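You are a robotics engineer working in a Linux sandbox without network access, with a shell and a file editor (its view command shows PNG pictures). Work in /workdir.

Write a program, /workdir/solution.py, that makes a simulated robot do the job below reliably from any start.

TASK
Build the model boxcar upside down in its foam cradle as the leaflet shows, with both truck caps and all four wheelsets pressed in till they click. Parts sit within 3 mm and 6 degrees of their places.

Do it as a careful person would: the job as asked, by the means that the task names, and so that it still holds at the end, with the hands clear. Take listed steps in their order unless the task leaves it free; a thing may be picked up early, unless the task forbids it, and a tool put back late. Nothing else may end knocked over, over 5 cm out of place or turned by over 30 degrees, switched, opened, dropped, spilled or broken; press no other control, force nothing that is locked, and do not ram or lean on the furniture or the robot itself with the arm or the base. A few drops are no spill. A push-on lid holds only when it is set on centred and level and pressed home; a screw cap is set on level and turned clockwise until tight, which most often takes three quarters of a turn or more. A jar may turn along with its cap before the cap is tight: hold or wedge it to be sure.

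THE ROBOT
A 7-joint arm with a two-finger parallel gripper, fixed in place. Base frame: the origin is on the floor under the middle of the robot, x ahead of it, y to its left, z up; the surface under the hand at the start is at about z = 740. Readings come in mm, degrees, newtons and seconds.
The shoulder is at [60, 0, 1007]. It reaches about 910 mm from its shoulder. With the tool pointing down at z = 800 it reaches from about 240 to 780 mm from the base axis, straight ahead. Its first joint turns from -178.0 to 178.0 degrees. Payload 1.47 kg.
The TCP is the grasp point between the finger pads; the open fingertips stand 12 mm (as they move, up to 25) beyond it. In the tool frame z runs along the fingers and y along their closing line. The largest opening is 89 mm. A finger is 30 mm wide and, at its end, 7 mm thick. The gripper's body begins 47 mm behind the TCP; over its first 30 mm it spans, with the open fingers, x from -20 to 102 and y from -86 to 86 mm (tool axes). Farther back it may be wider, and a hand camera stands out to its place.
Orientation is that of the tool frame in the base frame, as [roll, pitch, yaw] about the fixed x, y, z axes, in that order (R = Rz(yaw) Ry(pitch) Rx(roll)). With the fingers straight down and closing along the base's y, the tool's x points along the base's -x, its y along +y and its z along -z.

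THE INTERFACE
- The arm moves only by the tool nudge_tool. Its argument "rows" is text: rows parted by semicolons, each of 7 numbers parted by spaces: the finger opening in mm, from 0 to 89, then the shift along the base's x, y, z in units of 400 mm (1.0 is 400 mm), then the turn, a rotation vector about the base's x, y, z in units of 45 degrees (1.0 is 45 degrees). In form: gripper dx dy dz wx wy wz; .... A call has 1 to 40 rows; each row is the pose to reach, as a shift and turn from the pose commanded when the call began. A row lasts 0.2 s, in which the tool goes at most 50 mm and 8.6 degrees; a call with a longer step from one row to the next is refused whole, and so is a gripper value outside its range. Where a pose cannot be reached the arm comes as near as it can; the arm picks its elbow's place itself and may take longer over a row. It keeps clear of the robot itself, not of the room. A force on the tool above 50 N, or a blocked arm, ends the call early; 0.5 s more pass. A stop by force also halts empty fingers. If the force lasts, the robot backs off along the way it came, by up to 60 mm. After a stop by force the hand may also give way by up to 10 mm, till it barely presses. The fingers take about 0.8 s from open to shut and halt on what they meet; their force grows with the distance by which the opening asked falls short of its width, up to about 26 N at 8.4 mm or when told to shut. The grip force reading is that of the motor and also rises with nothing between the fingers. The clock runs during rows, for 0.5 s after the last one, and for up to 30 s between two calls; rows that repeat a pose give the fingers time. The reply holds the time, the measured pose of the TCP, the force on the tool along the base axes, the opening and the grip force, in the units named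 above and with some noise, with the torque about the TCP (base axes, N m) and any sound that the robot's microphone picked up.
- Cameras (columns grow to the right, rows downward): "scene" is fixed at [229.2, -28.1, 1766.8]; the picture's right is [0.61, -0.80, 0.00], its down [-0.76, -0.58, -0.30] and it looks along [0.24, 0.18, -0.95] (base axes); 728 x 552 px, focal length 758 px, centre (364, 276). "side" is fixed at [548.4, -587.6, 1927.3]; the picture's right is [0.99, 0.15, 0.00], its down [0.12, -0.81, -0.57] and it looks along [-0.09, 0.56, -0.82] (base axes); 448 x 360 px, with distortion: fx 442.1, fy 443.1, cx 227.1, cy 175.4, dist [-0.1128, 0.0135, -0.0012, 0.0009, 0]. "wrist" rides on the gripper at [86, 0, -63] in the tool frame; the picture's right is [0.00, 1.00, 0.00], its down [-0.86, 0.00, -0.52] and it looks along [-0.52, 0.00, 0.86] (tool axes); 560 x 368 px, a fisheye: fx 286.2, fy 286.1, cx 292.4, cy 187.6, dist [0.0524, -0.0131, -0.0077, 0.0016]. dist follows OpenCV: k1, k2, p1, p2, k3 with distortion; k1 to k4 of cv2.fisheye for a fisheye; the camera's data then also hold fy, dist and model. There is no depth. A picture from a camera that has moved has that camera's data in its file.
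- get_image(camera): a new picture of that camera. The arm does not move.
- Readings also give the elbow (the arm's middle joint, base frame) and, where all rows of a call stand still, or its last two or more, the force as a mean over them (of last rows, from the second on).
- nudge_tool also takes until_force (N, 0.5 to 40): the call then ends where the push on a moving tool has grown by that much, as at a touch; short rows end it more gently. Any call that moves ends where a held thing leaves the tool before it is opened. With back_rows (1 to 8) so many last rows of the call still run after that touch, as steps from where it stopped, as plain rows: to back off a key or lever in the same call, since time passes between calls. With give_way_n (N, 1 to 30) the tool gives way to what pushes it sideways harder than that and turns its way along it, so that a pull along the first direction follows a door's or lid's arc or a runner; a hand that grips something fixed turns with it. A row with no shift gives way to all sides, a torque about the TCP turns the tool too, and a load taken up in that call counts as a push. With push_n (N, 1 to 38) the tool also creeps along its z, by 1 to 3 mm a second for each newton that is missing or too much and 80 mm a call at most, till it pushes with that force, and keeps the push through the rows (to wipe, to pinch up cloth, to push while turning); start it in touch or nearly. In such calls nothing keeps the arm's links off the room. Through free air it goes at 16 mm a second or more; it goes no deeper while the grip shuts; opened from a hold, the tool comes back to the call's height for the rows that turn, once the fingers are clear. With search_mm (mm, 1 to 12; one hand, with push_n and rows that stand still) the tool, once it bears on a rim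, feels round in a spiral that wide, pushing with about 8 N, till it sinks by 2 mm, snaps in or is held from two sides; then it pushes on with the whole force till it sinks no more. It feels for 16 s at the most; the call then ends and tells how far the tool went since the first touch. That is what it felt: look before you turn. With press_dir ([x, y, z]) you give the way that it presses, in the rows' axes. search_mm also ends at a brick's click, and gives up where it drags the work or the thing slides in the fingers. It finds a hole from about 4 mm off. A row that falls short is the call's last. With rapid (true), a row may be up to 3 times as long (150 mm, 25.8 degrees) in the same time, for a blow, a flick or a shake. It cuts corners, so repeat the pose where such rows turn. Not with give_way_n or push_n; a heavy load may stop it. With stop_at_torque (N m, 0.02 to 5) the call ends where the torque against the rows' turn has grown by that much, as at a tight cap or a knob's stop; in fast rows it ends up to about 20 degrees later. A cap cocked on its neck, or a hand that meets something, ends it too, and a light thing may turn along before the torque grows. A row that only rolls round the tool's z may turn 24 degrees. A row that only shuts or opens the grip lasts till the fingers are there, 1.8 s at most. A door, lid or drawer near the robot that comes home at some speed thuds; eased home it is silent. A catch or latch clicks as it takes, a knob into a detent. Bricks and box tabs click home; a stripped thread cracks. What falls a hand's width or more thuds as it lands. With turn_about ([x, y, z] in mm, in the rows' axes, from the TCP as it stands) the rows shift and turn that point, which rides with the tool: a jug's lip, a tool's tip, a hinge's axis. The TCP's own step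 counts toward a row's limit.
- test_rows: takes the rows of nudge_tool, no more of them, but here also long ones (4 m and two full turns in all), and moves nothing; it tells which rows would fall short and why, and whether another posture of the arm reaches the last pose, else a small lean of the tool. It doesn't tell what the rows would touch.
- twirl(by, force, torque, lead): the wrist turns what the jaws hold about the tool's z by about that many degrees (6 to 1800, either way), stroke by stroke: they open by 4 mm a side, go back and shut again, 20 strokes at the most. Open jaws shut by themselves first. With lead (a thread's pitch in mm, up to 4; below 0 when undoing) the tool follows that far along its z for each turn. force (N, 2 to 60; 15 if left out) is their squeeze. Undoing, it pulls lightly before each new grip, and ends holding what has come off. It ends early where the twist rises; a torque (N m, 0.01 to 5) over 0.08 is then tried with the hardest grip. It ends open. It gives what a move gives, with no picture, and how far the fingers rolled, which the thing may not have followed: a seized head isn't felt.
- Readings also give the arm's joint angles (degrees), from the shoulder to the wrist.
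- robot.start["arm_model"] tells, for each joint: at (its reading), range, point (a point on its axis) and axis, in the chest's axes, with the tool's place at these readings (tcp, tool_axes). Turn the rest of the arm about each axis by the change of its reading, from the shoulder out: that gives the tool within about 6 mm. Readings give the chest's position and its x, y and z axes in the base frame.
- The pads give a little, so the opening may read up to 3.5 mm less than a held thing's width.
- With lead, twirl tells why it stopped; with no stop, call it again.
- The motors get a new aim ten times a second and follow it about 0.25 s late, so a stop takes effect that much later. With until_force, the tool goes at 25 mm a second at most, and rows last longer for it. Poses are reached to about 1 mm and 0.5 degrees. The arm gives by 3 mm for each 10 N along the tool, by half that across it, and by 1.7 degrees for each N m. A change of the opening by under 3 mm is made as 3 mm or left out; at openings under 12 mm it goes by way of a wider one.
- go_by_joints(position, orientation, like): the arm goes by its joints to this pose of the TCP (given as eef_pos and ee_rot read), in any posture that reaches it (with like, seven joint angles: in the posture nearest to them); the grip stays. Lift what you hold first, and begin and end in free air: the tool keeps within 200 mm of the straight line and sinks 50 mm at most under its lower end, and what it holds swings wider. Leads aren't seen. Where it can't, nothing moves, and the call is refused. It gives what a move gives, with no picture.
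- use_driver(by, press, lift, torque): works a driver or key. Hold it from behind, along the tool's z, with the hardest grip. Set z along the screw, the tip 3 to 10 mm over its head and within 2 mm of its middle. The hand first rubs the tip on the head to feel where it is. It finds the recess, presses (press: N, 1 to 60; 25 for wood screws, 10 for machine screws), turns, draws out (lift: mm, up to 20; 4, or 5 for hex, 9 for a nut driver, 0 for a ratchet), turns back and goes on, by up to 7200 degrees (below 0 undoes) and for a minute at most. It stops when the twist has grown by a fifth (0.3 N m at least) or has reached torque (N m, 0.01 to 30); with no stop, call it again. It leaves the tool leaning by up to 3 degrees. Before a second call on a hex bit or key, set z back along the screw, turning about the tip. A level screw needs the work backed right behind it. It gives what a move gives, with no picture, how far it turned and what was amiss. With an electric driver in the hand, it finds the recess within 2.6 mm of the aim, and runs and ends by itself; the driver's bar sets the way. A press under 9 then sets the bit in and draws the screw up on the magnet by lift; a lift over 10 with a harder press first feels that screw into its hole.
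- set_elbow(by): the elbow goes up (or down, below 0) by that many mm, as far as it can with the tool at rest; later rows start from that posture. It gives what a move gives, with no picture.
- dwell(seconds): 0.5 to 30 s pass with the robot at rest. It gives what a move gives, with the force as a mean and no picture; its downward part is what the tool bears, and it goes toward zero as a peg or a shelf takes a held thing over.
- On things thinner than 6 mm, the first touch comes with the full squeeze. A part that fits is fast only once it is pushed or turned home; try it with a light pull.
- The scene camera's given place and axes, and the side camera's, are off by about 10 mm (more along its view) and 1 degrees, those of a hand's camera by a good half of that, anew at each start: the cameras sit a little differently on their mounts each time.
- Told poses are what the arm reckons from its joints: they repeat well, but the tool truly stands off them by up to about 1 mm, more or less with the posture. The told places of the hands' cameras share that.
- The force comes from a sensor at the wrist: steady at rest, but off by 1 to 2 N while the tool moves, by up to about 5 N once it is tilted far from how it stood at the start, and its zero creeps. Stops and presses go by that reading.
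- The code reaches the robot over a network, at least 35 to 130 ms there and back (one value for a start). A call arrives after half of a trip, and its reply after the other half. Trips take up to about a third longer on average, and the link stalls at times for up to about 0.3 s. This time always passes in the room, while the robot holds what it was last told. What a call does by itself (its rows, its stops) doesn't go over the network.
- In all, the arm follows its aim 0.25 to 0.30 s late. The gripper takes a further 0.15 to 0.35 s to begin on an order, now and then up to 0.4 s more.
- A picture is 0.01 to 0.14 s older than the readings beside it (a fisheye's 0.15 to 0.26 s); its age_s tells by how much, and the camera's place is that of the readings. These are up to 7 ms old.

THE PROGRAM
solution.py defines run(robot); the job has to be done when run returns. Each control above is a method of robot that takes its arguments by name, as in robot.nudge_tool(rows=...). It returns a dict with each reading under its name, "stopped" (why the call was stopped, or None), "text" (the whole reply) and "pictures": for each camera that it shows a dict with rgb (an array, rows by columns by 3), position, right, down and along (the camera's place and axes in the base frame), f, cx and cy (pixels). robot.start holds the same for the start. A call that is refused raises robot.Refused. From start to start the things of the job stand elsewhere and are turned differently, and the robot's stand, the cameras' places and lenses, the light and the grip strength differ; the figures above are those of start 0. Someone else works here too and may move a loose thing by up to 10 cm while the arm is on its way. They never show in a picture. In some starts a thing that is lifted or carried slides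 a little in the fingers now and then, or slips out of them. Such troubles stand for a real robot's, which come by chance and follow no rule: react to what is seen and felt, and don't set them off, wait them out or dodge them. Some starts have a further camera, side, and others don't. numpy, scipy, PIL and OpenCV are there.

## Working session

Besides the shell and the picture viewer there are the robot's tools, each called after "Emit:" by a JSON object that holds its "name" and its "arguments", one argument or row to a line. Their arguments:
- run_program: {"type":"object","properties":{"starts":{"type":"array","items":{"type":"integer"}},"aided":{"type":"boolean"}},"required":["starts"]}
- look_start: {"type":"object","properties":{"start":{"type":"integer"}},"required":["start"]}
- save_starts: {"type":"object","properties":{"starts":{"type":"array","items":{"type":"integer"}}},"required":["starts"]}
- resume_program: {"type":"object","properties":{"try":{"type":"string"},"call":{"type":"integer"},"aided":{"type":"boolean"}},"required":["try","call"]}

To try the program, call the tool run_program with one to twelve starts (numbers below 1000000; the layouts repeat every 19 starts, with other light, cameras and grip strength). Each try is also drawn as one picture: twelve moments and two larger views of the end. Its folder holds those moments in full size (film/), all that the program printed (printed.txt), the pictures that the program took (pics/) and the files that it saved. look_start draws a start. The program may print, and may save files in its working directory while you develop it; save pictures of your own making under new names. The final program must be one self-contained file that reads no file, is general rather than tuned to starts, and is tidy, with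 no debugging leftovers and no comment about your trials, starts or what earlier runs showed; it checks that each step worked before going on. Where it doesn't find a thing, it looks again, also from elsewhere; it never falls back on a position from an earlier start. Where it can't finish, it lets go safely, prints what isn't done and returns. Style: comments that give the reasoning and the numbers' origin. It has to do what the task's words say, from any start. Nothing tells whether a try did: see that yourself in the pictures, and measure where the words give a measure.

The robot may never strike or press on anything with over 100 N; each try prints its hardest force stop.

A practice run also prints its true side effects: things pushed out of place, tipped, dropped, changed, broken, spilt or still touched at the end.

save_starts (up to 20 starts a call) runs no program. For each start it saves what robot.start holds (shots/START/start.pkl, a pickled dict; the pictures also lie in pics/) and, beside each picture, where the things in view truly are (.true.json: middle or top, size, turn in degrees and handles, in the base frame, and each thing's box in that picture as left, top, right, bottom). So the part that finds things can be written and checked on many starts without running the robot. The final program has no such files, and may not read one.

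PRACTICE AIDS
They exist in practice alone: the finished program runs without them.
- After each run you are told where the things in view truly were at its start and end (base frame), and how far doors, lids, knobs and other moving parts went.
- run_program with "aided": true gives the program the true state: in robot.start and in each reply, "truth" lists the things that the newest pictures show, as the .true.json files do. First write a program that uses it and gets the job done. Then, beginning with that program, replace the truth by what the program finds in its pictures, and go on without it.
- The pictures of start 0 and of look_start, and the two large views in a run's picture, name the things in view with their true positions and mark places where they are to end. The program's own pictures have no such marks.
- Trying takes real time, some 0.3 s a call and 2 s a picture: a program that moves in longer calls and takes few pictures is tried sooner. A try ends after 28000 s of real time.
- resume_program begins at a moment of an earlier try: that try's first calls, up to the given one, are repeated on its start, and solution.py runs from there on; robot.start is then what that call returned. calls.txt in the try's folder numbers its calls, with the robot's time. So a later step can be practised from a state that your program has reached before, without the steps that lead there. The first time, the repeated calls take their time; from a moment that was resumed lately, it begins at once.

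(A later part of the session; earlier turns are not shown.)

Emit:
{"name": "run_program", "arguments": {
  "starts": [326,323,333,334,335,336,337,338,339,340,341,342]
}}

```text
start 326: the program ran to its end; ended at 1041 s after 551 calls; force stops 0; side effects: none; picture: runs/038_start326/film.png
truly, at the start (base frame, mm): steel weight middle [416.0, 544.0, 744.0], turned -109.0 degrees; underframe middle [422.0, 193.0, 746.0], turned 138.0 degrees; knuckle coupler middle [317.0, 438.0, 745.0], turned 170.0 degrees; truck frame middle [557.0, 177.0, 748.0], turned 132.0 degrees; knuckle coupler middle [434.0, 295.0, 745.0], turned 97.0 degrees; truck frame middle [739.0, 75.0, 748.0], turned -105.0 degrees; truck cap middle [194.0, 471.0, 745.0], turned 114.0 degrees; wheelset middle [655.0, -80.0, 750.0], turned 140.0 degrees; wheelset middle [786.0, 197.0, 750.0], turned -39.0 degrees; truck cap middle [392.0, 455.0, 745.0], turned -31.0 degrees; wheelset middle [745.0, -36.0, 750.0], turned 68.0 degrees; wheelset middle [880.0, 111.0, 750.0], turned 32.0 degrees; coach bolt middle [29.0, 685.0, 1109.0], turned -18.0 degrees; hinge middle [218.0, 764.0, 1101.0], turned -37.0 degrees
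truly, at the end (base frame, mm): steel weight middle [530.0, 305.0, 808.0], turned -45.0 degrees; underframe middle [531.0, 305.0, 810.0], turned 135.0 degrees; knuckle coupler middle [461.0, 375.0, 813.0], turned 135.0 degrees; truck frame middle [587.0, 249.0, 819.0], turned 135.0 degrees; knuckle coupler middle [600.0, 235.0, 813.0], turned -46.0 degrees; truck frame middle [474.0, 362.0, 819.0], turned -45.0 degrees; truck cap middle [587.0, 249.0, 822.0], turned 114.0 degrees; wheelset middle [487.0, 349.0, 822.0], turned -46.0 degrees; wheelset middle [574.0, 261.0, 822.0], turned -44.0 degrees; truck cap middle [474.0, 362.0, 822.0], turned -48.0 degrees; wheelset middle [461.0, 375.0, 822.0], turned 135.0 degrees; wheelset middle [600.0, 236.0, 822.0], turned 135.0 degrees; boxcar leaflet middle [627.0, 396.0, 885.0], turned -45.0 degrees; boxcar body middle [531.0, 305.0, 785.0], turned -45.0 degrees; wheelset holder middle [629.0, 50.0, 743.0], turned -45.0 degrees
The boxcar is built.
cpu 174 calls 551 pics 87

start 323: the program ran to its end; ended at 1149 s after 604 calls; force stops 0; side effects: none; picture: runs/038_start323/film.png
truly, at the start (base frame, mm): steel weight middle [290.0, 265.0, 744.0], turned 55.0 degrees; underframe middle [389.0, 155.0, 746.0], turned -44.0 degrees; knuckle coupler middle [296.0, 353.0, 745.0], turned 63.0 degrees; truck frame middle [711.0, 74.0, 748.0], turned -12.0 degrees; knuckle coupler middle [243.0, 385.0, 745.0], turned 44.0 degrees; truck frame middle [472.0, -42.0, 748.0], turned -61.0 degrees; truck cap middle [416.0, 206.0, 745.0], turned 50.0 degrees; wheelset middle [803.0, 37.0, 750.0], turned 28.0 degrees; wheelset middle [610.0, 55.0, 750.0], turned -15.0 degrees; truck cap middle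 [347.0, 441.0, 745.0], turned -160.0 degrees; wheelset middle [677.0, -58.0, 750.0], turned 41.0 degrees; wheelset middle [566.0, -132.0, 750.0], turned -158.0 degrees; boxcar body middle [495.0, 198.0, 785.0], turned -45.0 degrees; boxcar leaflet middle [569.0, 304.0, 885.0], turned -44.0 degrees
truly, at the end (base frame, mm): steel weight middle [496.0, 198.0, 808.0], turned 135.0 degrees; underframe middle [496.0, 199.0, 810.0], turned -45.0 degrees; knuckle coupler middle [565.0, 129.0, 813.0], turned -45.0 degrees; truck frame middle [552.0, 142.0, 819.0], turned -45.0 degrees; knuckle coupler middle [426.0, 268.0, 813.0], turned 136.0 degrees; truck frame middle [439.0, 255.0, 819.0], turned -44.0 degrees; truck cap middle [439.0, 255.0, 822.0], turned -36.0 degrees; wheelset middle [565.0, 129.0, 822.0], turned -45.0 degrees; wheelset middle [540.0, 155.0, 822.0], turned -45.0 degrees; truck cap middle [553.0, 142.0, 822.0], turned -146.0 degrees; wheelset middle [452.0, 243.0, 822.0], turned 136.0 degrees; wheelset middle [426.0, 268.0, 822.0], turned -43.0 degrees; boxcar leaflet middle [569.0, 304.0, 885.0], turned -44.0 degrees; boxcar body middle [496.0, 198.0, 785.0], turned -45.0 degrees; wheelset holder middle [594.0, -56.0, 743.0], turned -45.0 degrees
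LOST coupler 140
LOST coupler 164
The boxcar is built.
cpu 193 calls 604 pics 100

start 333: the program ran to its end; ended at 842 s after 460 calls; force stops 0; side effects: none; picture: runs/038_start333/film.png
truly, at the start (base frame, mm): steel weight middle [317.0, 541.0, 744.0], turned -171.0 degrees; underframe middle [476.0, 372.0, 746.0], turned -45.0 degrees; knuckle coupler middle [453.0, 552.0, 745.0], turned 127.0 degrees; truck frame middle [658.0, 62.0, 748.0], turned 33.0 degrees; knuckle coupler middle [380.0, 360.0, 745.0], turned -46.0 degrees; truck frame middle [772.0, -23.0, 748.0], turned -164.0 degrees; truck cap middle [367.0, 467.0, 745.0], turned 110.0 degrees; wheelset middle [868.0, 158.0, 750.0], turned 114.0 degrees; wheelset middle [752.0, 249.0, 750.0], turned -85.0 degrees; truck cap middle [438.0, 335.0, 745.0], turned -36.0 degrees; wheelset middle [757.0, 163.0, 750.0], turned 175.0 degrees; wheelset middle [599.0, 230.0, 750.0], turned -160.0 degrees
truly, at the end (base frame, mm): steel weight middle [602.0, 375.0, 808.0], turned 135.0 degrees; underframe middle [602.0, 375.0, 810.0], turned -45.0 degrees; knuckle coupler middle [671.0, 305.0, 813.0], turned -46.0 degrees; truck frame middle [545.0, 432.0, 819.0], turned 134.0 degrees; knuckle coupler middle [532.0, 445.0, 813.0], turned 135.0 degrees; truck frame middle [658.0, 318.0, 819.0], turned 135.0 degrees; truck cap middle [658.0, 319.0, 823.0], turned 80.0 degrees; wheelset middle [670.0, 305.0, 822.0], turned 135.0 degrees; wheelset middle [645.0, 331.0, 822.0], turned -45.0 degrees; truck cap middle [545.0, 432.0, 822.0], turned -36.0 degrees; wheelset middle [533.0, 445.0, 822.0], turned -46.0 degrees; wheelset middle [558.0, 419.0, 822.0], turned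 -46.0 degrees; boxcar leaflet middle [701.0, 475.0, 885.0], turned -45.0 degrees; boxcar body middle [602.0, 375.0, 785.0], turned -45.0 degrees; wheelset holder middle [700.0, 120.0, 743.0], turned -45.0 degrees
The boxcar is built.
cpu 140 calls 460 pics 75

start 334: the program ran to its end; ended at 1448 s after 775 calls; force stops 0; side effects: none; picture: runs/038_start334/film.png
truly, at the start (base frame, mm): steel weight middle [415.0, 292.0, 744.0], turned 129.0 degrees; underframe middle [529.0, 123.0, 746.0], turned 160.0 degrees; knuckle coupler middle [432.0, 521.0, 745.0], turned -2.0 degrees; truck frame middle [729.0, 89.0, 748.0], turned -3.0 degrees; knuckle coupler middle [416.0, 437.0, 745.0], turned -151.0 degrees; truck frame middle [843.0, 101.0, 748.0], turned 72.0 degrees; truck cap middle [346.0, 443.0, 745.0], turned 143.0 degrees; wheelset middle [684.0, -72.0, 751.0], turned -12.0 degrees; wheelset middle [904.0, -3.0, 750.0], turned -46.0 degrees; truck cap middle [282.0, 316.0, 745.0], turned -163.0 degrees; wheelset middle [598.0, -25.0, 750.0], turned -6.0 degrees; wheelset middle [779.0, -145.0, 750.0], turned -39.0 degrees; coach bolt middle [100.0, 614.0, 1109.0], turned -18.0 degrees; hinge middle [289.0, 693.0, 1101.0], turned -37.0 degrees
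truly, at the end (base frame, mm): steel weight middle [602.0, 234.0, 808.0], turned 135.0 degrees; underframe middle [602.0, 234.0, 810.0], turned 135.0 degrees; knuckle coupler middle [533.0, 304.0, 813.0], turned 135.0 degrees; truck frame middle [546.0, 291.0, 819.0], turned 136.0 degrees; knuckle coupler middle [672.0, 163.0, 813.0], turned -47.0 degrees; truck frame middle [659.0, 178.0, 819.0], turned 133.0 degrees; truck cap middle [545.0, 290.0, 822.0], turned 119.0 degrees; wheelset middle [559.0, 278.0, 822.0], turned 136.0 degrees; wheelset middle [928.0, 25.0, 750.0], turned -26.0 degrees; truck cap middle [659.0, 177.0, 822.0], turned 152.0 degrees; wheelset middle [533.0, 303.0, 822.0], turned 136.0 degrees; wheelset middle [646.0, 191.0, 822.0], turned -47.0 degrees; boxcar leaflet middle [701.0, 334.0, 885.0], turned -45.0 degrees; boxcar body middle [602.0, 234.0, 785.0], turned -45.0 degrees; wheelset holder middle [703.0, -14.0, 743.0], turned -42.0 degrees
Stopped: the wheelset at the right end would not go home.
Not done: wheelset at the right end.
cpu 364 calls 775 pics 137

start 335: the program ran to its end; ended at 943 s after 517 calls; force stops 0; side effects: none; picture: runs/038_start335/film.png
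truly, at the start (base frame, mm): steel weight middle [417.0, 11.0, 744.0], turned -123.0 degrees; underframe middle [353.0, -168.0, 746.0], turned -92.0 degrees; knuckle coupler middle [312.0, -2.0, 745.0], turned -37.0 degrees; truck frame middle [456.0, -396.0, 748.0], turned 81.0 degrees; knuckle coupler middle [259.0, -61.0, 745.0], turned -90.0 degrees; truck frame middle [438.0, -497.0, 748.0], turned 27.0 degrees; truck cap middle [540.0, 67.0, 745.0], turned -95.0 degrees; wheelset middle [339.0, -340.0, 750.0], turned 91.0 degrees; wheelset middle [560.0, -524.0, 750.0], turned -45.0 degrees; truck cap middle [345.0, 145.0, 745.0], turned 165.0 degrees; wheelset middle [281.0, -212.0, 750.0], turned -74.0 degrees; wheelset middle [286.0, -595.0, 750.0], turned 102.0 degrees; hinge middle [545.0, 335.0, 1101.0], turned -82.0 degrees; coach bolt middle [355.0, 413.0, 1109.0], turned -63.0 degrees; boxcar body middle [440.0, -210.0, 785.0], turned -90.0 degrees; boxcar leaflet middle [581.0, -210.0, 885.0], turned -90.0 degrees
truly, at the end (base frame, mm): steel weight middle [441.0, -211.0, 808.0], turned -90.0 degrees; underframe middle [441.0, -211.0, 810.0], turned 90.0 degrees; knuckle coupler middle [441.0, -112.0, 813.0], turned 90.0 degrees; truck frame middle [441.0, -290.0, 819.0], turned 90.0 degrees; knuckle coupler middle [441.0, -309.0, 813.0], turned -90.0 degrees; truck frame middle [441.0, -131.0, 819.0], turned 91.0 degrees; truck cap middle [441.0, -131.0, 822.0], turned -143.0 degrees; wheelset middle [441.0, -149.0, 822.0], turned 91.0 degrees; wheelset middle [441.0, -308.0, 822.0], turned -90.0 degrees; truck cap middle [441.0, -291.0, 822.0], turned 167.0 degrees; wheelset middle [441.0, -113.0, 822.0], turned 91.0 degrees; wheelset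 middle [441.0, -272.0, 822.0], turned 90.0 degrees; boxcar leaflet middle [581.0, -210.0, 885.0], turned -90.0 degrees; boxcar body middle [441.0, -211.0, 785.0], turned -90.0 degrees; wheelset holder middle [330.0, -460.0, 743.0], turned -90.0 degrees
The boxcar is built.
cpu 185 calls 517 pics 90

start 336: the program ran to its end; ended at 896 s after 480 calls; force stops 0; side effects: none; picture: runs/038_start336/film.png
truly, at the start (base frame, mm): steel weight middle [161.0, 480.0, 744.0], turned 58.0 degrees; underframe middle [301.0, 279.0, 746.0], turned -35.0 degrees; knuckle coupler middle [341.0, 345.0, 745.0], turned 122.0 degrees; truck frame middle [745.0, 206.0, 748.0], turned 105.0 degrees; knuckle coupler middle [82.0, 492.0, 745.0], turned -76.0 degrees; truck frame middle [628.0, 233.0, 748.0], turned 134.0 degrees; truck cap middle [191.0, 389.0, 745.0], turned -39.0 degrees; wheelset middle [455.0, 71.0, 750.0], turned 48.0 degrees; wheelset middle [539.0, 211.0, 750.0], turned -19.0 degrees; truck cap middle [208.0, 703.0, 745.0], turned -19.0 degrees; wheelset middle [596.0, 20.0, 750.0], turned -48.0 degrees; wheelset middle [647.0, 64.0, 750.0], turned -61.0 degrees; boxcar leaflet middle [489.0, 475.0, 885.0], turned -45.0 degrees; boxcar body middle [389.0, 375.0, 785.0], turned -45.0 degrees; wheelset holder middle [488.0, 120.0, 743.0], turned -45.0 degrees; medium stone pier middle [689.0, 46.0, 782.0], turned -45.0 degrees
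truly, at the end (base frame, mm): steel weight middle [390.0, 376.0, 808.0], turned 135.0 degrees; underframe middle [389.0, 376.0, 810.0], turned -45.0 degrees; knuckle coupler middle [459.0, 306.0, 813.0], turned -45.0 degrees; truck frame middle [446.0, 319.0, 819.0], turned -45.0 degrees; knuckle coupler middle [319.0, 446.0, 813.0], turned 135.0 degrees; truck frame middle [332.0, 432.0, 819.0], turned 135.0 degrees; truck cap middle [333.0, 432.0, 822.0], turned -52.0 degrees; wheelset middle [345.0, 419.0, 822.0], turned 134.0 degrees; wheelset middle [433.0, 332.0, 822.0], turned -45.0 degrees; truck cap middle [446.0, 319.0, 822.0], turned -64.0 degrees; wheelset middle [320.0, 445.0, 822.0], turned -45.0 degrees; wheelset middle [459.0, 307.0, 822.0], turned 135.0 degrees; boxcar leaflet middle [489.0, 475.0, 885.0], turned -45.0 degrees; boxcar body middle [389.0, 376.0, 785.0], turned -45.0 degrees; wheelset holder middle [488.0, 120.0, 743.0], turned -45.0 degrees
The boxcar is built.
cpu 148 calls 480 pics 77

start 337: the program ran to its end; ended at 1136 s after 576 calls; force stops 0; side effects: none; picture: runs/038_start337/film.png
truly, at the start (base frame, mm): steel weight middle [456.0, 463.0, 744.0], turned 71.0 degrees; underframe middle [459.0, 45.0, 746.0], turned -43.0 degrees; knuckle coupler middle [440.0, 323.0, 745.0], turned 61.0 degrees; truck frame middle [698.0, 67.0, 748.0], turned 100.0 degrees; knuckle coupler middle [256.0, 340.0, 745.0], turned 131.0 degrees; truck frame middle [800.0, 7.0, 748.0], turned -21.0 degrees; truck cap middle [328.0, 302.0, 745.0], turned 56.0 degrees; wheelset middle [541.0, 79.0, 750.0], turned -130.0 degrees; wheelset middle [827.0, -79.0, 750.0], turned -158.0 degrees; truck cap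 middle [393.0, 475.0, 745.0], turned 121.0 degrees; wheelset middle [419.0, 203.0, 750.0], turned 47.0 degrees; wheelset middle [695.0, -149.0, 750.0], turned 7.0 degrees
truly, at the end (base frame, mm): steel weight middle [567.0, 199.0, 808.0], turned -45.0 degrees; underframe middle [567.0, 198.0, 810.0], turned -45.0 degrees; knuckle coupler middle [636.0, 129.0, 813.0], turned -45.0 degrees; truck frame middle [510.0, 254.0, 819.0], turned 135.0 degrees; knuckle coupler middle [497.0, 268.0, 813.0], turned 135.0 degrees; truck frame middle [623.0, 142.0, 819.0], turned -45.0 degrees; truck cap middle [510.0, 255.0, 822.0], turned 41.0 degrees; wheelset middle [497.0, 267.0, 822.0], turned -44.0 degrees; wheelset middle [610.0, 155.0, 822.0], turned 135.0 degrees; truck cap middle [623.0, 142.0, 822.0], turned 77.0 degrees; wheelset middle [636.0, 129.0, 822.0], turned 135.0 degrees; wheelset middle [523.0, 242.0, 822.0], turned 135.0 degrees; boxcar leaflet middle [666.0, 298.0, 885.0], turned -45.0 degrees; boxcar body middle [567.0, 198.0, 785.0], turned -45.0 degrees; wheelset holder middle [665.0, -56.0, 743.0], turned -45.0 degrees
The boxcar is built.
cpu 261 calls 576 pics 108

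start 338: the program ran to its end; ended at 875 s after 480 calls; force stops 0; side effects: none; picture: runs/038_start338/film.png
truly, at the start (base frame, mm): steel weight middle [570.0, 407.0, 744.0], turned 17.0 degrees; underframe middle [425.0, 79.0, 746.0], turned -77.0 degrees; knuckle coupler middle [378.0, 410.0, 745.0], turned -1.0 degrees; truck frame middle [651.0, -243.0, 748.0], turned -1.0 degrees; knuckle coupler middle [385.0, 333.0, 745.0], turned 139.0 degrees; truck frame middle [601.0, -155.0, 748.0], turned 155.0 degrees; truck cap middle [459.0, 444.0, 745.0], turned 33.0 degrees; wheelset middle [506.0, -227.0, 750.0], turned 88.0 degrees; wheelset middle [378.0, -111.0, 750.0], turned -163.0 degrees; truck cap middle [401.0, 267.0, 745.0], turned 133.0 degrees; wheelset middle [512.0, -137.0, 750.0], turned 66.0 degrees; wheelset middle [392.0, -241.0, 750.0], turned -147.0 degrees; boxcar body middle [540.0, 90.0, 785.0], turned -90.0 degrees; boxcar leaflet middle [668.0, 120.0, 885.0], turned -90.0 degrees; wheelset holder middle [430.0, -160.0, 743.0], turned -90.0 degrees
truly, at the end (base frame, mm): steel weight middle [541.0, 90.0, 808.0], turned 90.0 degrees; underframe middle [541.0, 90.0, 810.0], turned -90.0 degrees; knuckle coupler middle [542.0, 188.0, 813.0], turned 89.0 degrees; truck frame middle [541.0, 169.0, 819.0], turned -92.0 degrees; knuckle coupler middle [541.0, -9.0, 813.0], turned -90.0 degrees; truck frame middle [541.0, 10.0, 819.0], turned 91.0 degrees; truck cap middle [541.0, 10.0, 822.0], turned 32.0 degrees; wheelset middle [540.0, 28.0, 822.0], turned 91.0 degrees; wheelset middle [541.0, -8.0, 822.0], turned -89.0 degrees; truck cap middle [541.0, 170.0, 822.0], turned 122.0 degrees;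 wheelset middle [541.0, 187.0, 822.0], turned 88.0 degrees; wheelset middle [540.0, 152.0, 822.0], turned -92.0 degrees; boxcar leaflet middle [668.0, 120.0, 885.0], turned -90.0 degrees; boxcar body middle [541.0, 90.0, 785.0], turned -90.0 degrees; wheelset holder middle [430.0, -160.0, 743.0], turned -90.0 degrees
The boxcar is built.
cpu 141 calls 480 pics 85

start 339: the program ran to its end; ended at 951 s after 504 calls; force stops 0; side effects: none; picture: runs/038_start339/film.png
truly, at the start (base frame, mm): steel weight middle [388.0, 266.0, 744.0], turned -167.0 degrees; underframe middle [480.0, 103.0, 746.0], turned -39.0 degrees; knuckle coupler middle [324.0, 402.0, 745.0], turned 80.0 degrees; truck frame middle [728.0, 29.0, 748.0], turned -66.0 degrees; knuckle coupler middle [358.0, 520.0, 745.0], turned 86.0 degrees; truck frame middle [860.0, 71.0, 748.0], turned -90.0 degrees; truck cap middle [217.0, 336.0, 745.0], turned 172.0 degrees; wheelset middle [619.0, -77.0, 750.0], turned -135.0 degrees; wheelset middle [717.0, -201.0, 750.0], turned -20.0 degrees; truck cap middle [449.0, 220.0, 745.0], turned 151.0 degrees; wheelset middle [790.0, -90.0, 750.0], turned 139.0 degrees; wheelset middle [764.0, -156.0, 750.0], turned -97.0 degrees; coach bolt middle [65.0, 579.0, 1109.0], turned -18.0 degrees; hinge middle [254.0, 658.0, 1101.0], turned -37.0 degrees
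truly, at the end (base frame, mm): steel weight middle [567.0, 198.0, 808.0], turned -45.0 degrees; underframe middle [567.0, 198.0, 810.0], turned -45.0 degrees; knuckle coupler middle [497.0, 268.0, 813.0], turned 134.0 degrees; truck frame middle [510.0, 254.0, 819.0], turned -46.0 degrees; knuckle coupler middle [636.0, 128.0, 813.0], turned -46.0 degrees; truck frame middle [622.0, 141.0, 819.0], turned 135.0 degrees; truck cap middle [511.0, 255.0, 823.0], turned -172.0 degrees; wheelset middle [523.0, 241.0, 822.0], turned -46.0 degrees; wheelset middle [609.0, 153.0, 822.0], turned -45.0 degrees; truck cap middle [623.0, 141.0, 822.0], turned -137.0 degrees; wheelset middle [498.0, 267.0, 822.0], turned 134.0 degrees; wheelset middle [635.0, 128.0, 822.0], turned -45.0 degrees; boxcar leaflet middle [670.0, 277.0, 885.0], turned -46.0 degrees; boxcar body middle [566.0, 198.0, 785.0], turned -45.0 degrees; wheelset holder middle [665.0, -57.0, 743.0], turned -45.0 degrees
The boxcar is built.
cpu 151 calls 504 pics 81

start 340: the program ran to its end; ended at 1117 s after 587 calls; force stops 0; side effects: none; picture: runs/038_start340/film.png
truly, at the start (base frame, mm): steel weight middle [311.0, 474.0, 744.0], turned 59.0 degrees; underframe middle [379.0, 181.0, 746.0], turned 133.0 degrees; knuckle coupler middle [266.0, 293.0, 745.0], turned 86.0 degrees; truck frame middle [739.0, 95.0, 748.0], turned -27.0 degrees; knuckle coupler middle [416.0, 39.0, 745.0], turned 143.0 degrees; truck frame middle [657.0, 39.0, 748.0], turned -43.0 degrees; truck cap middle [179.0, 300.0, 745.0], turned -83.0 degrees; wheelset middle [686.0, -160.0, 750.0], turned -2.0 degrees; wheelset middle [603.0, -148.0, 750.0], turned -87.0 degrees; truck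 cap middle [331.0, 138.0, 745.0], turned 15.0 degrees; wheelset middle [831.0, 43.0, 750.0], turned -100.0 degrees; wheelset middle [799.0, -42.0, 750.0], turned -165.0 degrees; hinge middle [183.0, 658.0, 1101.0], turned -37.0 degrees
truly, at the end (base frame, mm): steel weight middle [496.0, 198.0, 808.0], turned 135.0 degrees; underframe middle [496.0, 199.0, 810.0], turned 135.0 degrees; knuckle coupler middle [566.0, 129.0, 813.0], turned -44.0 degrees; truck frame middle [552.0, 142.0, 819.0], turned -43.0 degrees; knuckle coupler middle [426.0, 268.0, 813.0], turned 136.0 degrees; truck frame middle [439.0, 255.0, 819.0], turned 135.0 degrees; truck cap middle [552.0, 142.0, 822.0], turned -137.0 degrees; wheelset middle [565.0, 130.0, 822.0], turned -43.0 degrees; wheelset middle [452.0, 242.0, 822.0], turned -45.0 degrees; truck cap middle [439.0, 255.0, 822.0], turned 22.0 degrees; wheelset middle [426.0, 268.0, 822.0], turned -45.0 degrees; wheelset middle [539.0, 154.0, 822.0], turned 137.0 degrees; boxcar leaflet middle [578.0, 306.0, 885.0], turned -45.0 degrees; boxcar body middle [496.0, 199.0, 785.0], turned -45.0 degrees; wheelset holder middle [594.0, -56.0, 743.0], turned -45.0 degrees
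The boxcar is built.
cpu 237 calls 587 pics 104

start 341: the program ran to its end; ended at 855 s after 489 calls; force stops 0; side effects: none; picture: runs/038_start341/film.png
truly, at the start (base frame, mm): steel weight middle [271.0, 543.0, 744.0], turned 51.0 degrees; underframe middle [353.0, 301.0, 746.0], turned 129.0 degrees; knuckle coupler middle [346.0, 461.0, 745.0], turned -19.0 degrees; truck frame middle [652.0, 144.0, 748.0], turned 113.0 degrees; knuckle coupler middle [330.0, 412.0, 745.0], turned -51.0 degrees; truck frame middle [806.0, 112.0, 748.0], turned 177.0 degrees; truck cap middle [269.0, 421.0, 745.0], turned 79.0 degrees; wheelset middle [719.0, 188.0, 750.0], turned -8.0 degrees; wheelset middle [540.0, 180.0, 751.0], turned 103.0 degrees; truck cap middle [395.0, 498.0, 745.0], turned 63.0 degrees; wheelset middle [596.0, 217.0, 750.0], turned 176.0 degrees; wheelset middle [473.0, 169.0, 750.0], turned -151.0 degrees; boxcar body middle [495.0, 339.0, 785.0], turned -45.0 degrees; boxcar leaflet middle [589.0, 438.0, 885.0], turned -45.0 degrees; wheelset holder middle [594.0, 85.0, 743.0], turned -45.0 degrees
truly, at the end (base frame, mm): steel weight middle [496.0, 340.0, 808.0], turned 135.0 degrees; underframe middle [496.0, 340.0, 810.0], turned 135.0 degrees; knuckle coupler middle [426.0, 410.0, 813.0], turned 135.0 degrees; truck frame middle [439.0, 396.0, 819.0], turned 133.0 degrees; knuckle coupler middle [566.0, 270.0, 813.0], turned -45.0 degrees; truck frame middle [552.0, 284.0, 819.0], turned 134.0 degrees; truck cap middle [439.0, 397.0, 822.0], turned 67.0 degrees; wheelset middle [539.0, 297.0, 822.0], turned -46.0 degrees; wheelset middle [427.0, 409.0, 822.0], turned -47.0 degrees; truck cap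 middle [552.0, 284.0, 822.0], turned 152.0 degrees; wheelset middle [564.0, 270.0, 822.0], turned 133.0 degrees; wheelset middle [451.0, 383.0, 822.0], turned -47.0 degrees; boxcar leaflet middle [589.0, 438.0, 885.0], turned -45.0 degrees; boxcar body middle [496.0, 340.0, 785.0], turned -45.0 degrees; wheelset holder middle [594.0, 85.0, 743.0], turned -45.0 degrees
The boxcar is built.
cpu 142 calls 489 pics 84

start 342: the program ran to its end; ended at 1026 s after 549 calls; force stops 0; side effects: none; picture: runs/038_start342/film.png
truly, at the start (base frame, mm): steel weight middle [290.0, 265.0, 744.0], turned 55.0 degrees; underframe middle [389.0, 155.0, 746.0], turned -44.0 degrees; knuckle coupler middle [296.0, 353.0, 745.0], turned 63.0 degrees; truck frame middle [711.0, 74.0, 748.0], turned -12.0 degrees; knuckle coupler middle [243.0, 385.0, 745.0], turned 44.0 degrees; truck frame middle [472.0, -42.0, 748.0], turned -61.0 degrees; truck cap middle [416.0, 206.0, 745.0], turned 50.0 degrees; wheelset middle [803.0, 37.0, 750.0], turned 28.0 degrees; wheelset middle [610.0, 55.0, 750.0], turned -15.0 degrees; truck cap middle [347.0, 441.0, 745.0], turned -160.0 degrees; wheelset middle [677.0, -58.0, 750.0], turned 41.0 degrees; wheelset middle [566.0, -132.0, 750.0], turned -158.0 degrees; boxcar leaflet middle [569.0, 304.0, 885.0], turned -44.0 degrees; boxcar body middle [495.0, 198.0, 785.0], turned -45.0 degrees
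truly, at the end (base frame, mm): steel weight middle [496.0, 198.0, 808.0], turned 135.0 degrees; underframe middle [496.0, 199.0, 810.0], turned -45.0 degrees; knuckle coupler middle [565.0, 129.0, 813.0], turned -45.0 degrees; truck frame middle [552.0, 142.0, 819.0], turned -45.0 degrees; knuckle coupler middle [426.0, 268.0, 813.0], turned 135.0 degrees; truck frame middle [439.0, 255.0, 819.0], turned -45.0 degrees; truck cap middle [439.0, 255.0, 822.0], turned -38.0 degrees; wheelset middle [564.0, 129.0, 822.0], turned -45.0 degrees; wheelset middle [539.0, 154.0, 822.0], turned -45.0 degrees; truck cap middle [552.0, 142.0, 822.0], turned -146.0 degrees; wheelset middle [452.0, 242.0, 822.0], turned 134.0 degrees; wheelset middle [427.0, 268.0, 822.0], turned -45.0 degrees; boxcar leaflet middle [569.0, 304.0, 885.0], turned -44.0 degrees; boxcar body middle [496.0, 198.0, 785.0], turned -45.0 degrees; wheelset holder middle [594.0, -56.0, 743.0], turned -45.0 degrees
LOST coupler 107
LOST wheelset 486
The boxcar is built.
cpu 177 calls 549 pics 91
```

```bash
cd /workdir; grep -H "truck cap" runs/038_start33[39]/dev.txt | grep "sunk\|press\|check" | cut -c9-200; echo; grep -h "press truck cap" runs/03[678]*/dev.txt | awk '{printf "%s/%s ",$9,$NF}'; echo; awk '$1>=430' runs/038_start334/dev.txt | grep -v " measure \| off \| final " | cut -c1-170 | head -70
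```

```text
_start333/dev.txt:204 sunk truck cap at the left end 0.48
_start333/dev.txt:210 check truck cap at the left end slack [ 1.04 -0.48 -0.22 -0.1 ] body 0.87 truck [(0.2, 0.76)] [0.04 0.18 1.88 0.18 0.24 0.  ] 0.9
_start333/dev.txt:216 press truck cap at the left end 1.7 9.5 ['snap'] 0.7
_start333/dev.txt:240 sunk truck cap at the right end 0.8
_start333/dev.txt:246 check truck cap at the right end slack [ 1.09  0.52 -0.01 -0.18] body 0.79 truck [(-0.4, 0.7)] [ 0.31 -0.24  1.63  0.03  0.24 -0.  ] 0.88
_start333/dev.txt:251 press truck cap at the right end 1.7 8.0 ['snap'] 1.5
_start339/dev.txt:260 sunk truck cap at the left end 0.66
_start339/dev.txt:266 check truck cap at the left end slack [ 0.73  0.28  0.18 -0.  ] body 0.91 truck [(0.1, 0.82)] [ 0.   -0.25  1.24  0.28  0.38 -0.  ] 0.96
_start339/dev.txt:271 press truck cap at the left end 2.0 8.0 ['snap'] 1.8
_start339/dev.txt:293 sunk truck cap at the right end 0.67
_start339/dev.txt:299 check truck cap at the right end slack [ 1.63  0.66  0.03 -0.04] body 0.94 truck [(-0.1, 0.79)] [-0.05 -0.06  1.58 -0.2   0.29 -0.  ] 0.95
_start339/dev.txt:305 press truck cap at the right end 1.9 9.5 ['snap'] 0.5

1.7/0.3 1.7/0.4 2.1/0.7 2.1/0.7 2.0/0.8 2.0/0.8 2.0/0.7 2.0/0.4 1.9/0.5 2.0/0.3 1.7/0.5 1.8/0.5 -3.7/-3.7 1.8/0.5 1.7/0.5 2.0/0.5 1.9/0.7 1.9/0.5 1.9/0.4 2.0/0.6 2.0/0.6 1.7/0.2 1.7/0.3 1.8/0.3 1.9/0.4 1.7/0.7 1.8/0.4 2.1/0.6 2.0/0.7 1.7/0.4 1.9/0.3 2.1/0.6 2.0/0.6 1.8/0.5 1.9/0.6 2.0/0.6 2.2/0.8 2.0/0.5 1.8/0.7 1.9/0.5 1.8/0.5 2.0/0.7 1.9/0.5 2.0/0.8 2.0/0.5 2.0/0.3 2.0/0.5 1.9/0.6 2.0/0.6 1.7/0.7 1.7/1.5 2.0/0.5 1.8/0.5 2.1/0.7 2.1/0.5 2.0/0.7 1.9/0.8 1.9/0.3 1.9/0.6 2.1/0.6 1.7/0.6 2.0/1.8 1.9/0.5 2.0/0.7 2.2/0.7 1.8/0.3 1.8/0.5 2.0/0.8 1.9/0.5 
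435 examine wheelset [378.  65.  11.] -> [377.  83.  11.] flat 0 [0.16, 0.17] 0.67
445 examine wheelset [377.  83.  11.] -> [377.  82.  11.] flat 0 [0.17, 0.13] 0.69
449 search wheelset [332.24  18.25] [0.76]
454 approach wheelset w37.4 turn 0 tilt 50 slide 0 skew 15 moved [ 0.26 -0.68  0.   -0.7   0.    0.26] agree 0.74 True
460 drag wheelset [-75.   0.   0.] None [-75.64   0.03  -5.36]
466 approach wheelset w37.4 turn 0 tilt 24 slide 0 skew 0 moved [-0.17 -0.11 -0.   -0.03 -0.   -0.94] agree 0.0 False
469 approach wheelset w37.4 turn 0 tilt 43 slide -9 skew 15 moved [-0.35 -0.42  0.03 -0.44  0.    0.  ] agree 0.77 True
472 down True 3.58
484 examine wheelset [377.  83.  11.] -> [377.  83.  11.] flat 0 [0.13, 0.11] 0.7
494 examine wheelset [377.  83.  11.] -> [377.  83.  11.] flat 0 [0.18, 0.13] 0.73
497 search wheelset [331.64  35.93] [0.76]
501 approach wheelset w37.4 turn 0 tilt 43 slide -9 skew 15 moved [-0.19 -0.66 -0.   -0.42  0.01 -0.26] agree 0.79 True
507 drag wheelset [-75.   0.   0.] None [-75.01   0.35  -6.03]
513 approach wheelset w37.4 turn 0 tilt 24 slide 0 skew 0 moved [-0.23  0.18  0.01 -0.09  0.    0.31] agree 0.0 False
523 examine wheelset [324.  30.  11.] -> [312. 143.  69.] askew 54 [-0.39, -0.33] 0.11
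528 approach wheelset w37.4 turn 0 tilt 24 slide 0 skew 0 moved [ 0.35 -0.26 -0.    0.09  0.03  0.31] agree 0.75 True
535 drag wheelset [-75.   0.   0.] None [-75.06   0.02  -5.34]
541 approach wheelset w37.4 turn 0 tilt 24 slide 0 skew 0 moved [ 0.21 -0.04 -0.   -0.05  0.   -0.36] agree 0.0 False
551 examine wheelset [325.  30.  11.] -> [315. 158.  58.] askew 51 [-0.35, -0.23] 0.11
555 approach wheelset w37.4 turn 0 tilt 43 slide -9 skew 15 moved [-0.18 -1.02 -0.02 -0.69 -0.06  0.1 ] agree 0.78 True
558 down True 2.79
571 examine wheelset [378.  82.  11.] -> [378.  83.  10.] flat 0 [0.15, 0.12] 0.71
580 examine wheelset [378.  83.  10.] -> [378.  83.  10.] flat 0 [0.16, 0.17] 0.75
584 approach wheelset w37.4 turn 0 tilt 43 slide -9 skew 15 moved [-0.24 -0.07  0.12 -0.2  -0.01  0.43] agree 0.74 True
591 drag wheelset [-75.   0.   0.] None [-74.68  -0.11  -5.26]
597 approach wheelset w37.4 turn 0 tilt 24 slide 0 skew 0 moved [0.08 0.09 0.   0.01 0.   1.15] agree 0.0 False
601 approach wheelset w37.4 turn 0 tilt 24 slide 0 skew 0 moved [-0.47 -0.18 -0.    0.32 -0.   -0.06] agree 0.78 True
607 drag wheelset [-75.   0.   0.] None [-75.17  -0.3   -5.29]
613 approach wheelset w37.4 turn 0 tilt 24 slide 0 skew 0 moved [-0.28 -0.13 -0.   -0.03  0.    0.3 ] agree 0.0 False
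623 examine wheelset [324.  30.  11.] -> [323. 146.  66.] askew 54 [-0.38, -0.31] 0.12
628 approach wheelset w37.4 turn 0 tilt 24 slide 0 skew 0 moved [ 0.36 -0.6  -0.01  0.74 -0.01 -0.1 ] agree 0.74 True
634 drag wheelset [-75.   0.   0.] None [-74.99  -0.27  -4.9 ]
640 approach wheelset w37.4 turn 0 tilt 24 slide 0 skew 0 moved [-0.03 -0.15 -0.    0.07 -0.    0.05] agree 0.0 False
650 examine wheelset [325.  30.  11.] -> [315. 167.  50.] askew 51 [-0.22, -0.2] 0.06
655 approach wheelset w37.4 turn 0 tilt 24 slide 0 skew 0 moved [ 0.26 -0.04 -0.    0.39  0.04  0.23] agree 0.75 True
661 drag wheelset [-75.   0.   0.] None [-74.13  -0.65  -4.43]
667 approach wheelset w37.4 turn 0 tilt 24 slide 0 skew 0 moved [ 0.06 -0.26  0.01  0.07  0.    1.  ] agree 0.0 False
676 examine wheelset [326.  30.  11.] -> [306. 173.  48.] askew 53 [-0.07, -0.19] 0.1
681 approach wheelset w37.4 turn 0 tilt 24 slide 0 skew 0 moved [ 0.35 -0.16 -0.    0.15  0.05  0.24] agree 0.73 True
687 drag wheelset [-75.   0.   0.] None [-75.32   0.22  -5.19]
693 approach wheelset w37.4 turn 0 tilt 24 slide 0 skew 0 moved [-0.39  0.01  0.02 -0.04 -0.   -1.04] agree 0.0 False
702 examine wheelset [325.  30.  11.] -> [334. 114.  79.] askew 34 [-0.38, -0.44] 0.22
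707 approach wheelset w37.4 turn 0 tilt 24 slide 0 skew 0 moved [ 0.14 -0.39 -0.01  0.21 -0.03  0.19] agree 0.74 True
714 drag wheelset [-75.   0.   0.] None [-75.34  -0.22  -6.19]
720 approach wheelset w37.4 turn 0 tilt 24 slide 0 skew 0 moved [-0.21  0.34  0.    0.   -0.    0.87] agree 0.0 False
729 examine wheelset [325.  30.  11.] -> [316. 172.  47.] askew 58 [-0.13, -0.19] 0.12
734 approach wheelset w37.4 turn 0 tilt 24 slide 0 skew 0 moved [ 0.51 -0.49 -0.01  0.21  0.    0.07] agree 0.75 True
741 drag wheelset [-75.   0.   0.] None [-74.96  -0.25  -4.98]
747 approach wheelset w37.4 turn 0 tilt 24 slide 0 skew 0 moved [-0.17 -0.2   0.   -0.    0.   -0.52] agree 0.0 False
757 examine wheelset [325.  30.  11.] -> [329. 123.  71.] askew 35 [-0.39, -0.44] 0.19
762 approach wheelset w37.4 turn 0 tilt 24 slide 0 skew 0 moved [ 0.25 -0.37 -0.01  0.34  0.    0.16] agree 0.75 True
769 drag wheelset [-75.   0.   0.] None [-75.25  -0.1   -4.86]
```

```bash
cd /workdir && for s in 337 340 335; do echo == $s; grep -v " measure \| off \| final \| down \| shut \| sunk \| check \| press " runs/038_start$s/dev.txt | grep -v "approach.*True" | cut -c1-150 | head -32; done
```

```text
== 337
36 things [('wheelse', 0.73), ('truck f', 0.85), ('underfr', 0.65), ('truck f', 0.81), ('coupler', 0.84), ('coupler', 0.77), ('wheelse', 0.75), ('stee
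40 approach steel weight w22 turn 0 tilt 12 slide -5 skew -30 moved [7.01 5.63 0.   0.   0.   6.28] agree 0.09 False
43 search steel weight [-264.55  110.08] []
46 search steel weight [-164.9     1.97] []
49 search steel weight [-30.24  46.84] []
52 search steel weight [414.07   6.64] []
55 search steel weight [412.12 -64.74] []
58 search steel weight [ 423.29 -134.74] []
61 search steel weight [-264.41  110.5 ] []
64 search steel weight [-165.08  -42.79] []
67 search steel weight [-361.2  -118.55] []
70 search steel weight [-31.19  46.27] []
74 search steel weight [ -31.29 -178.59] []
77 search steel weight [149.02   1.3 ] []
81 search steel weight [ 178.73 -178.42] []
85 search steel weight [229.76  90.74] []
88 search steel weight [360.16 -58.69] []
91 search steel weight [364.46 138.8 ] []
94 search steel weight [402.87 -19.07] []
98 search steel weight [ 464.77 -162.85] []
101 search steel weight [415.7  -61.27] []
110 examine steel weight [-306.  108.   10.] -> [-316.  129.    9.] askew 31 [0.31, 0.4] 0.74
114 drag steel weight [ 15.   -25.98   0.  ] None [ 0.19  0.18 -6.16]
127 examine steel weight [-316.  130.    9.] -> [-316.  129.    8.] askew 31 [0.36, 0.55] 0.73
131 drag steel weight [ 15.   -25.98   0.  ] None [ 0.56 -0.03 -6.65]
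142 examine steel weight [-316.  129.    8.] -> [-317.  128.    6.] flat 0 [0.58, 0.53] 0.71
564 square 0.0 48.1
== 340
39 things [('underfr', 0.84), ('truck f', 0.82), ('truck f', 0.8), ('coupler', 0.84), ('coupler', 0.8), ('wheelse', 0.55), ('steel w', 0.67), ('wheels
398 examine wheelset [-180.    1.   10.] -> [-101.   26.   21.] askew 5 [-0.15, -0.24] 0.47
529 approach wheelset w37.4 turn 180 tilt 0 slide 0 skew 0 moved [-7.52  4.81  0.04 -0.93  0.06 -8.91] agree 0.14 False
529 no way wheelset
529 no way wheelset
533 search wheelset [-335.24    8.06] [0.6]
575 square 0.0 48.0
== 335
41 things [('underfr', 0.79), ('wheelse', 0.71), ('truck f', 0.8), ('truck f', 0.8), ('steel w', 0.76), ('coupler', 0.8), ('coupler', 0.78), ('wheelse
89 examine underframe [-71. -80.   7.] -> [-72. -80.   6.] flat 0 [0.49, 0.46] 0.82
112 search underframe [-300.65  -28.48] [0.71]
123 examine underframe [-298.  -34.    7.] -> [-298.  -34.    6.] flat 0 [0.53, 0.54] 0.89
```

```bash
cd /workdir; ls; wc -l src/*.py; cat mk.sh; cat sub.py
```

```text
__pycache__
_lib.py
cal0.pkl
cases.py
det.pkl
dev.py
dev.txt
drops.py
g.pkl
lay.py
m1.py
m2.py
m3.py
m4.py
m5.py
m6.py
m7.py
map.py
mk.sh
mont.py
pics
runs
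shots
solution.py
src
start0
state.py
sub.py
t_313.py
t_323.py
t_326.py
t_326b.py
t_all.py
t_body.py
t_cap.py
t_coup.py
t_det.py
t_det2.py
t_det3.py
t_down.py
t_escape.py
t_fk.py
t_furn.py
t_furn2.py
t_gap.py
t_grasp.py
t_hand.py
t_hint.py
t_leaf.py
t_leaf2.py
t_leaf3.py
t_leaf4.py
t_leave.py
t_log.py
t_lump.py
t_miss.py
t_moved.py
t_pics.py
t_pier.py
t_pier2.py
t_pinch.py
t_plan.py
t_post.py
t_press.py
t_rack.py
t_rack2.py
t_route.py
t_slack.py
t_slack2.py
t_slack3.py
t_slips.py
t_starts.py
t_stops.py
t_stray.py
t_table.py
truth.py
v
    97 src/a_geom.py
   155 src/b_shape.py
   137 src/c_parts.py
   240 src/d_fit.py
   124 src/e_room.py
   121 src/f_arm.py
   229 src/g_pilot.py
   279 src/h_find.py
   229 src/i_grasp.py
   212 src/i_stray.py
   108 src/j_survey.py
   524 src/k_build.py
    28 src/l_main.py
    28 src/x1.py
    38 src/x2.py
    41 src/x3.py
    31 src/xbase.py
     1 src/y0.py
    28 src/y1.py
    26 src/y2.py
    45 src/y3.py
    20 src/y4.py
    13 src/y5.py
     9 src/y6.py
    56 src/y7.py
    30 src/y8.py
    14 src/y9.py
    10 src/y_state.py
    28 src/z_log.py
  2901 total
#!/bin/bash
# usage: mk.sh main...   builds solution.py from the modules
cd /workdir
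cat src/[a-l]_*.py $(for m in "$@"; do echo src/$m.py; done) > solution.py && python -m py_compile solution.py && wc -l solution.py
def sub(f,a,b):
    f='/workdir/src/'+f+'.py'
    s=open(f).read(); assert s.count(a)==1,(f,a,s.count(a)); open(f,'w').write(s.replace(a,b))
```

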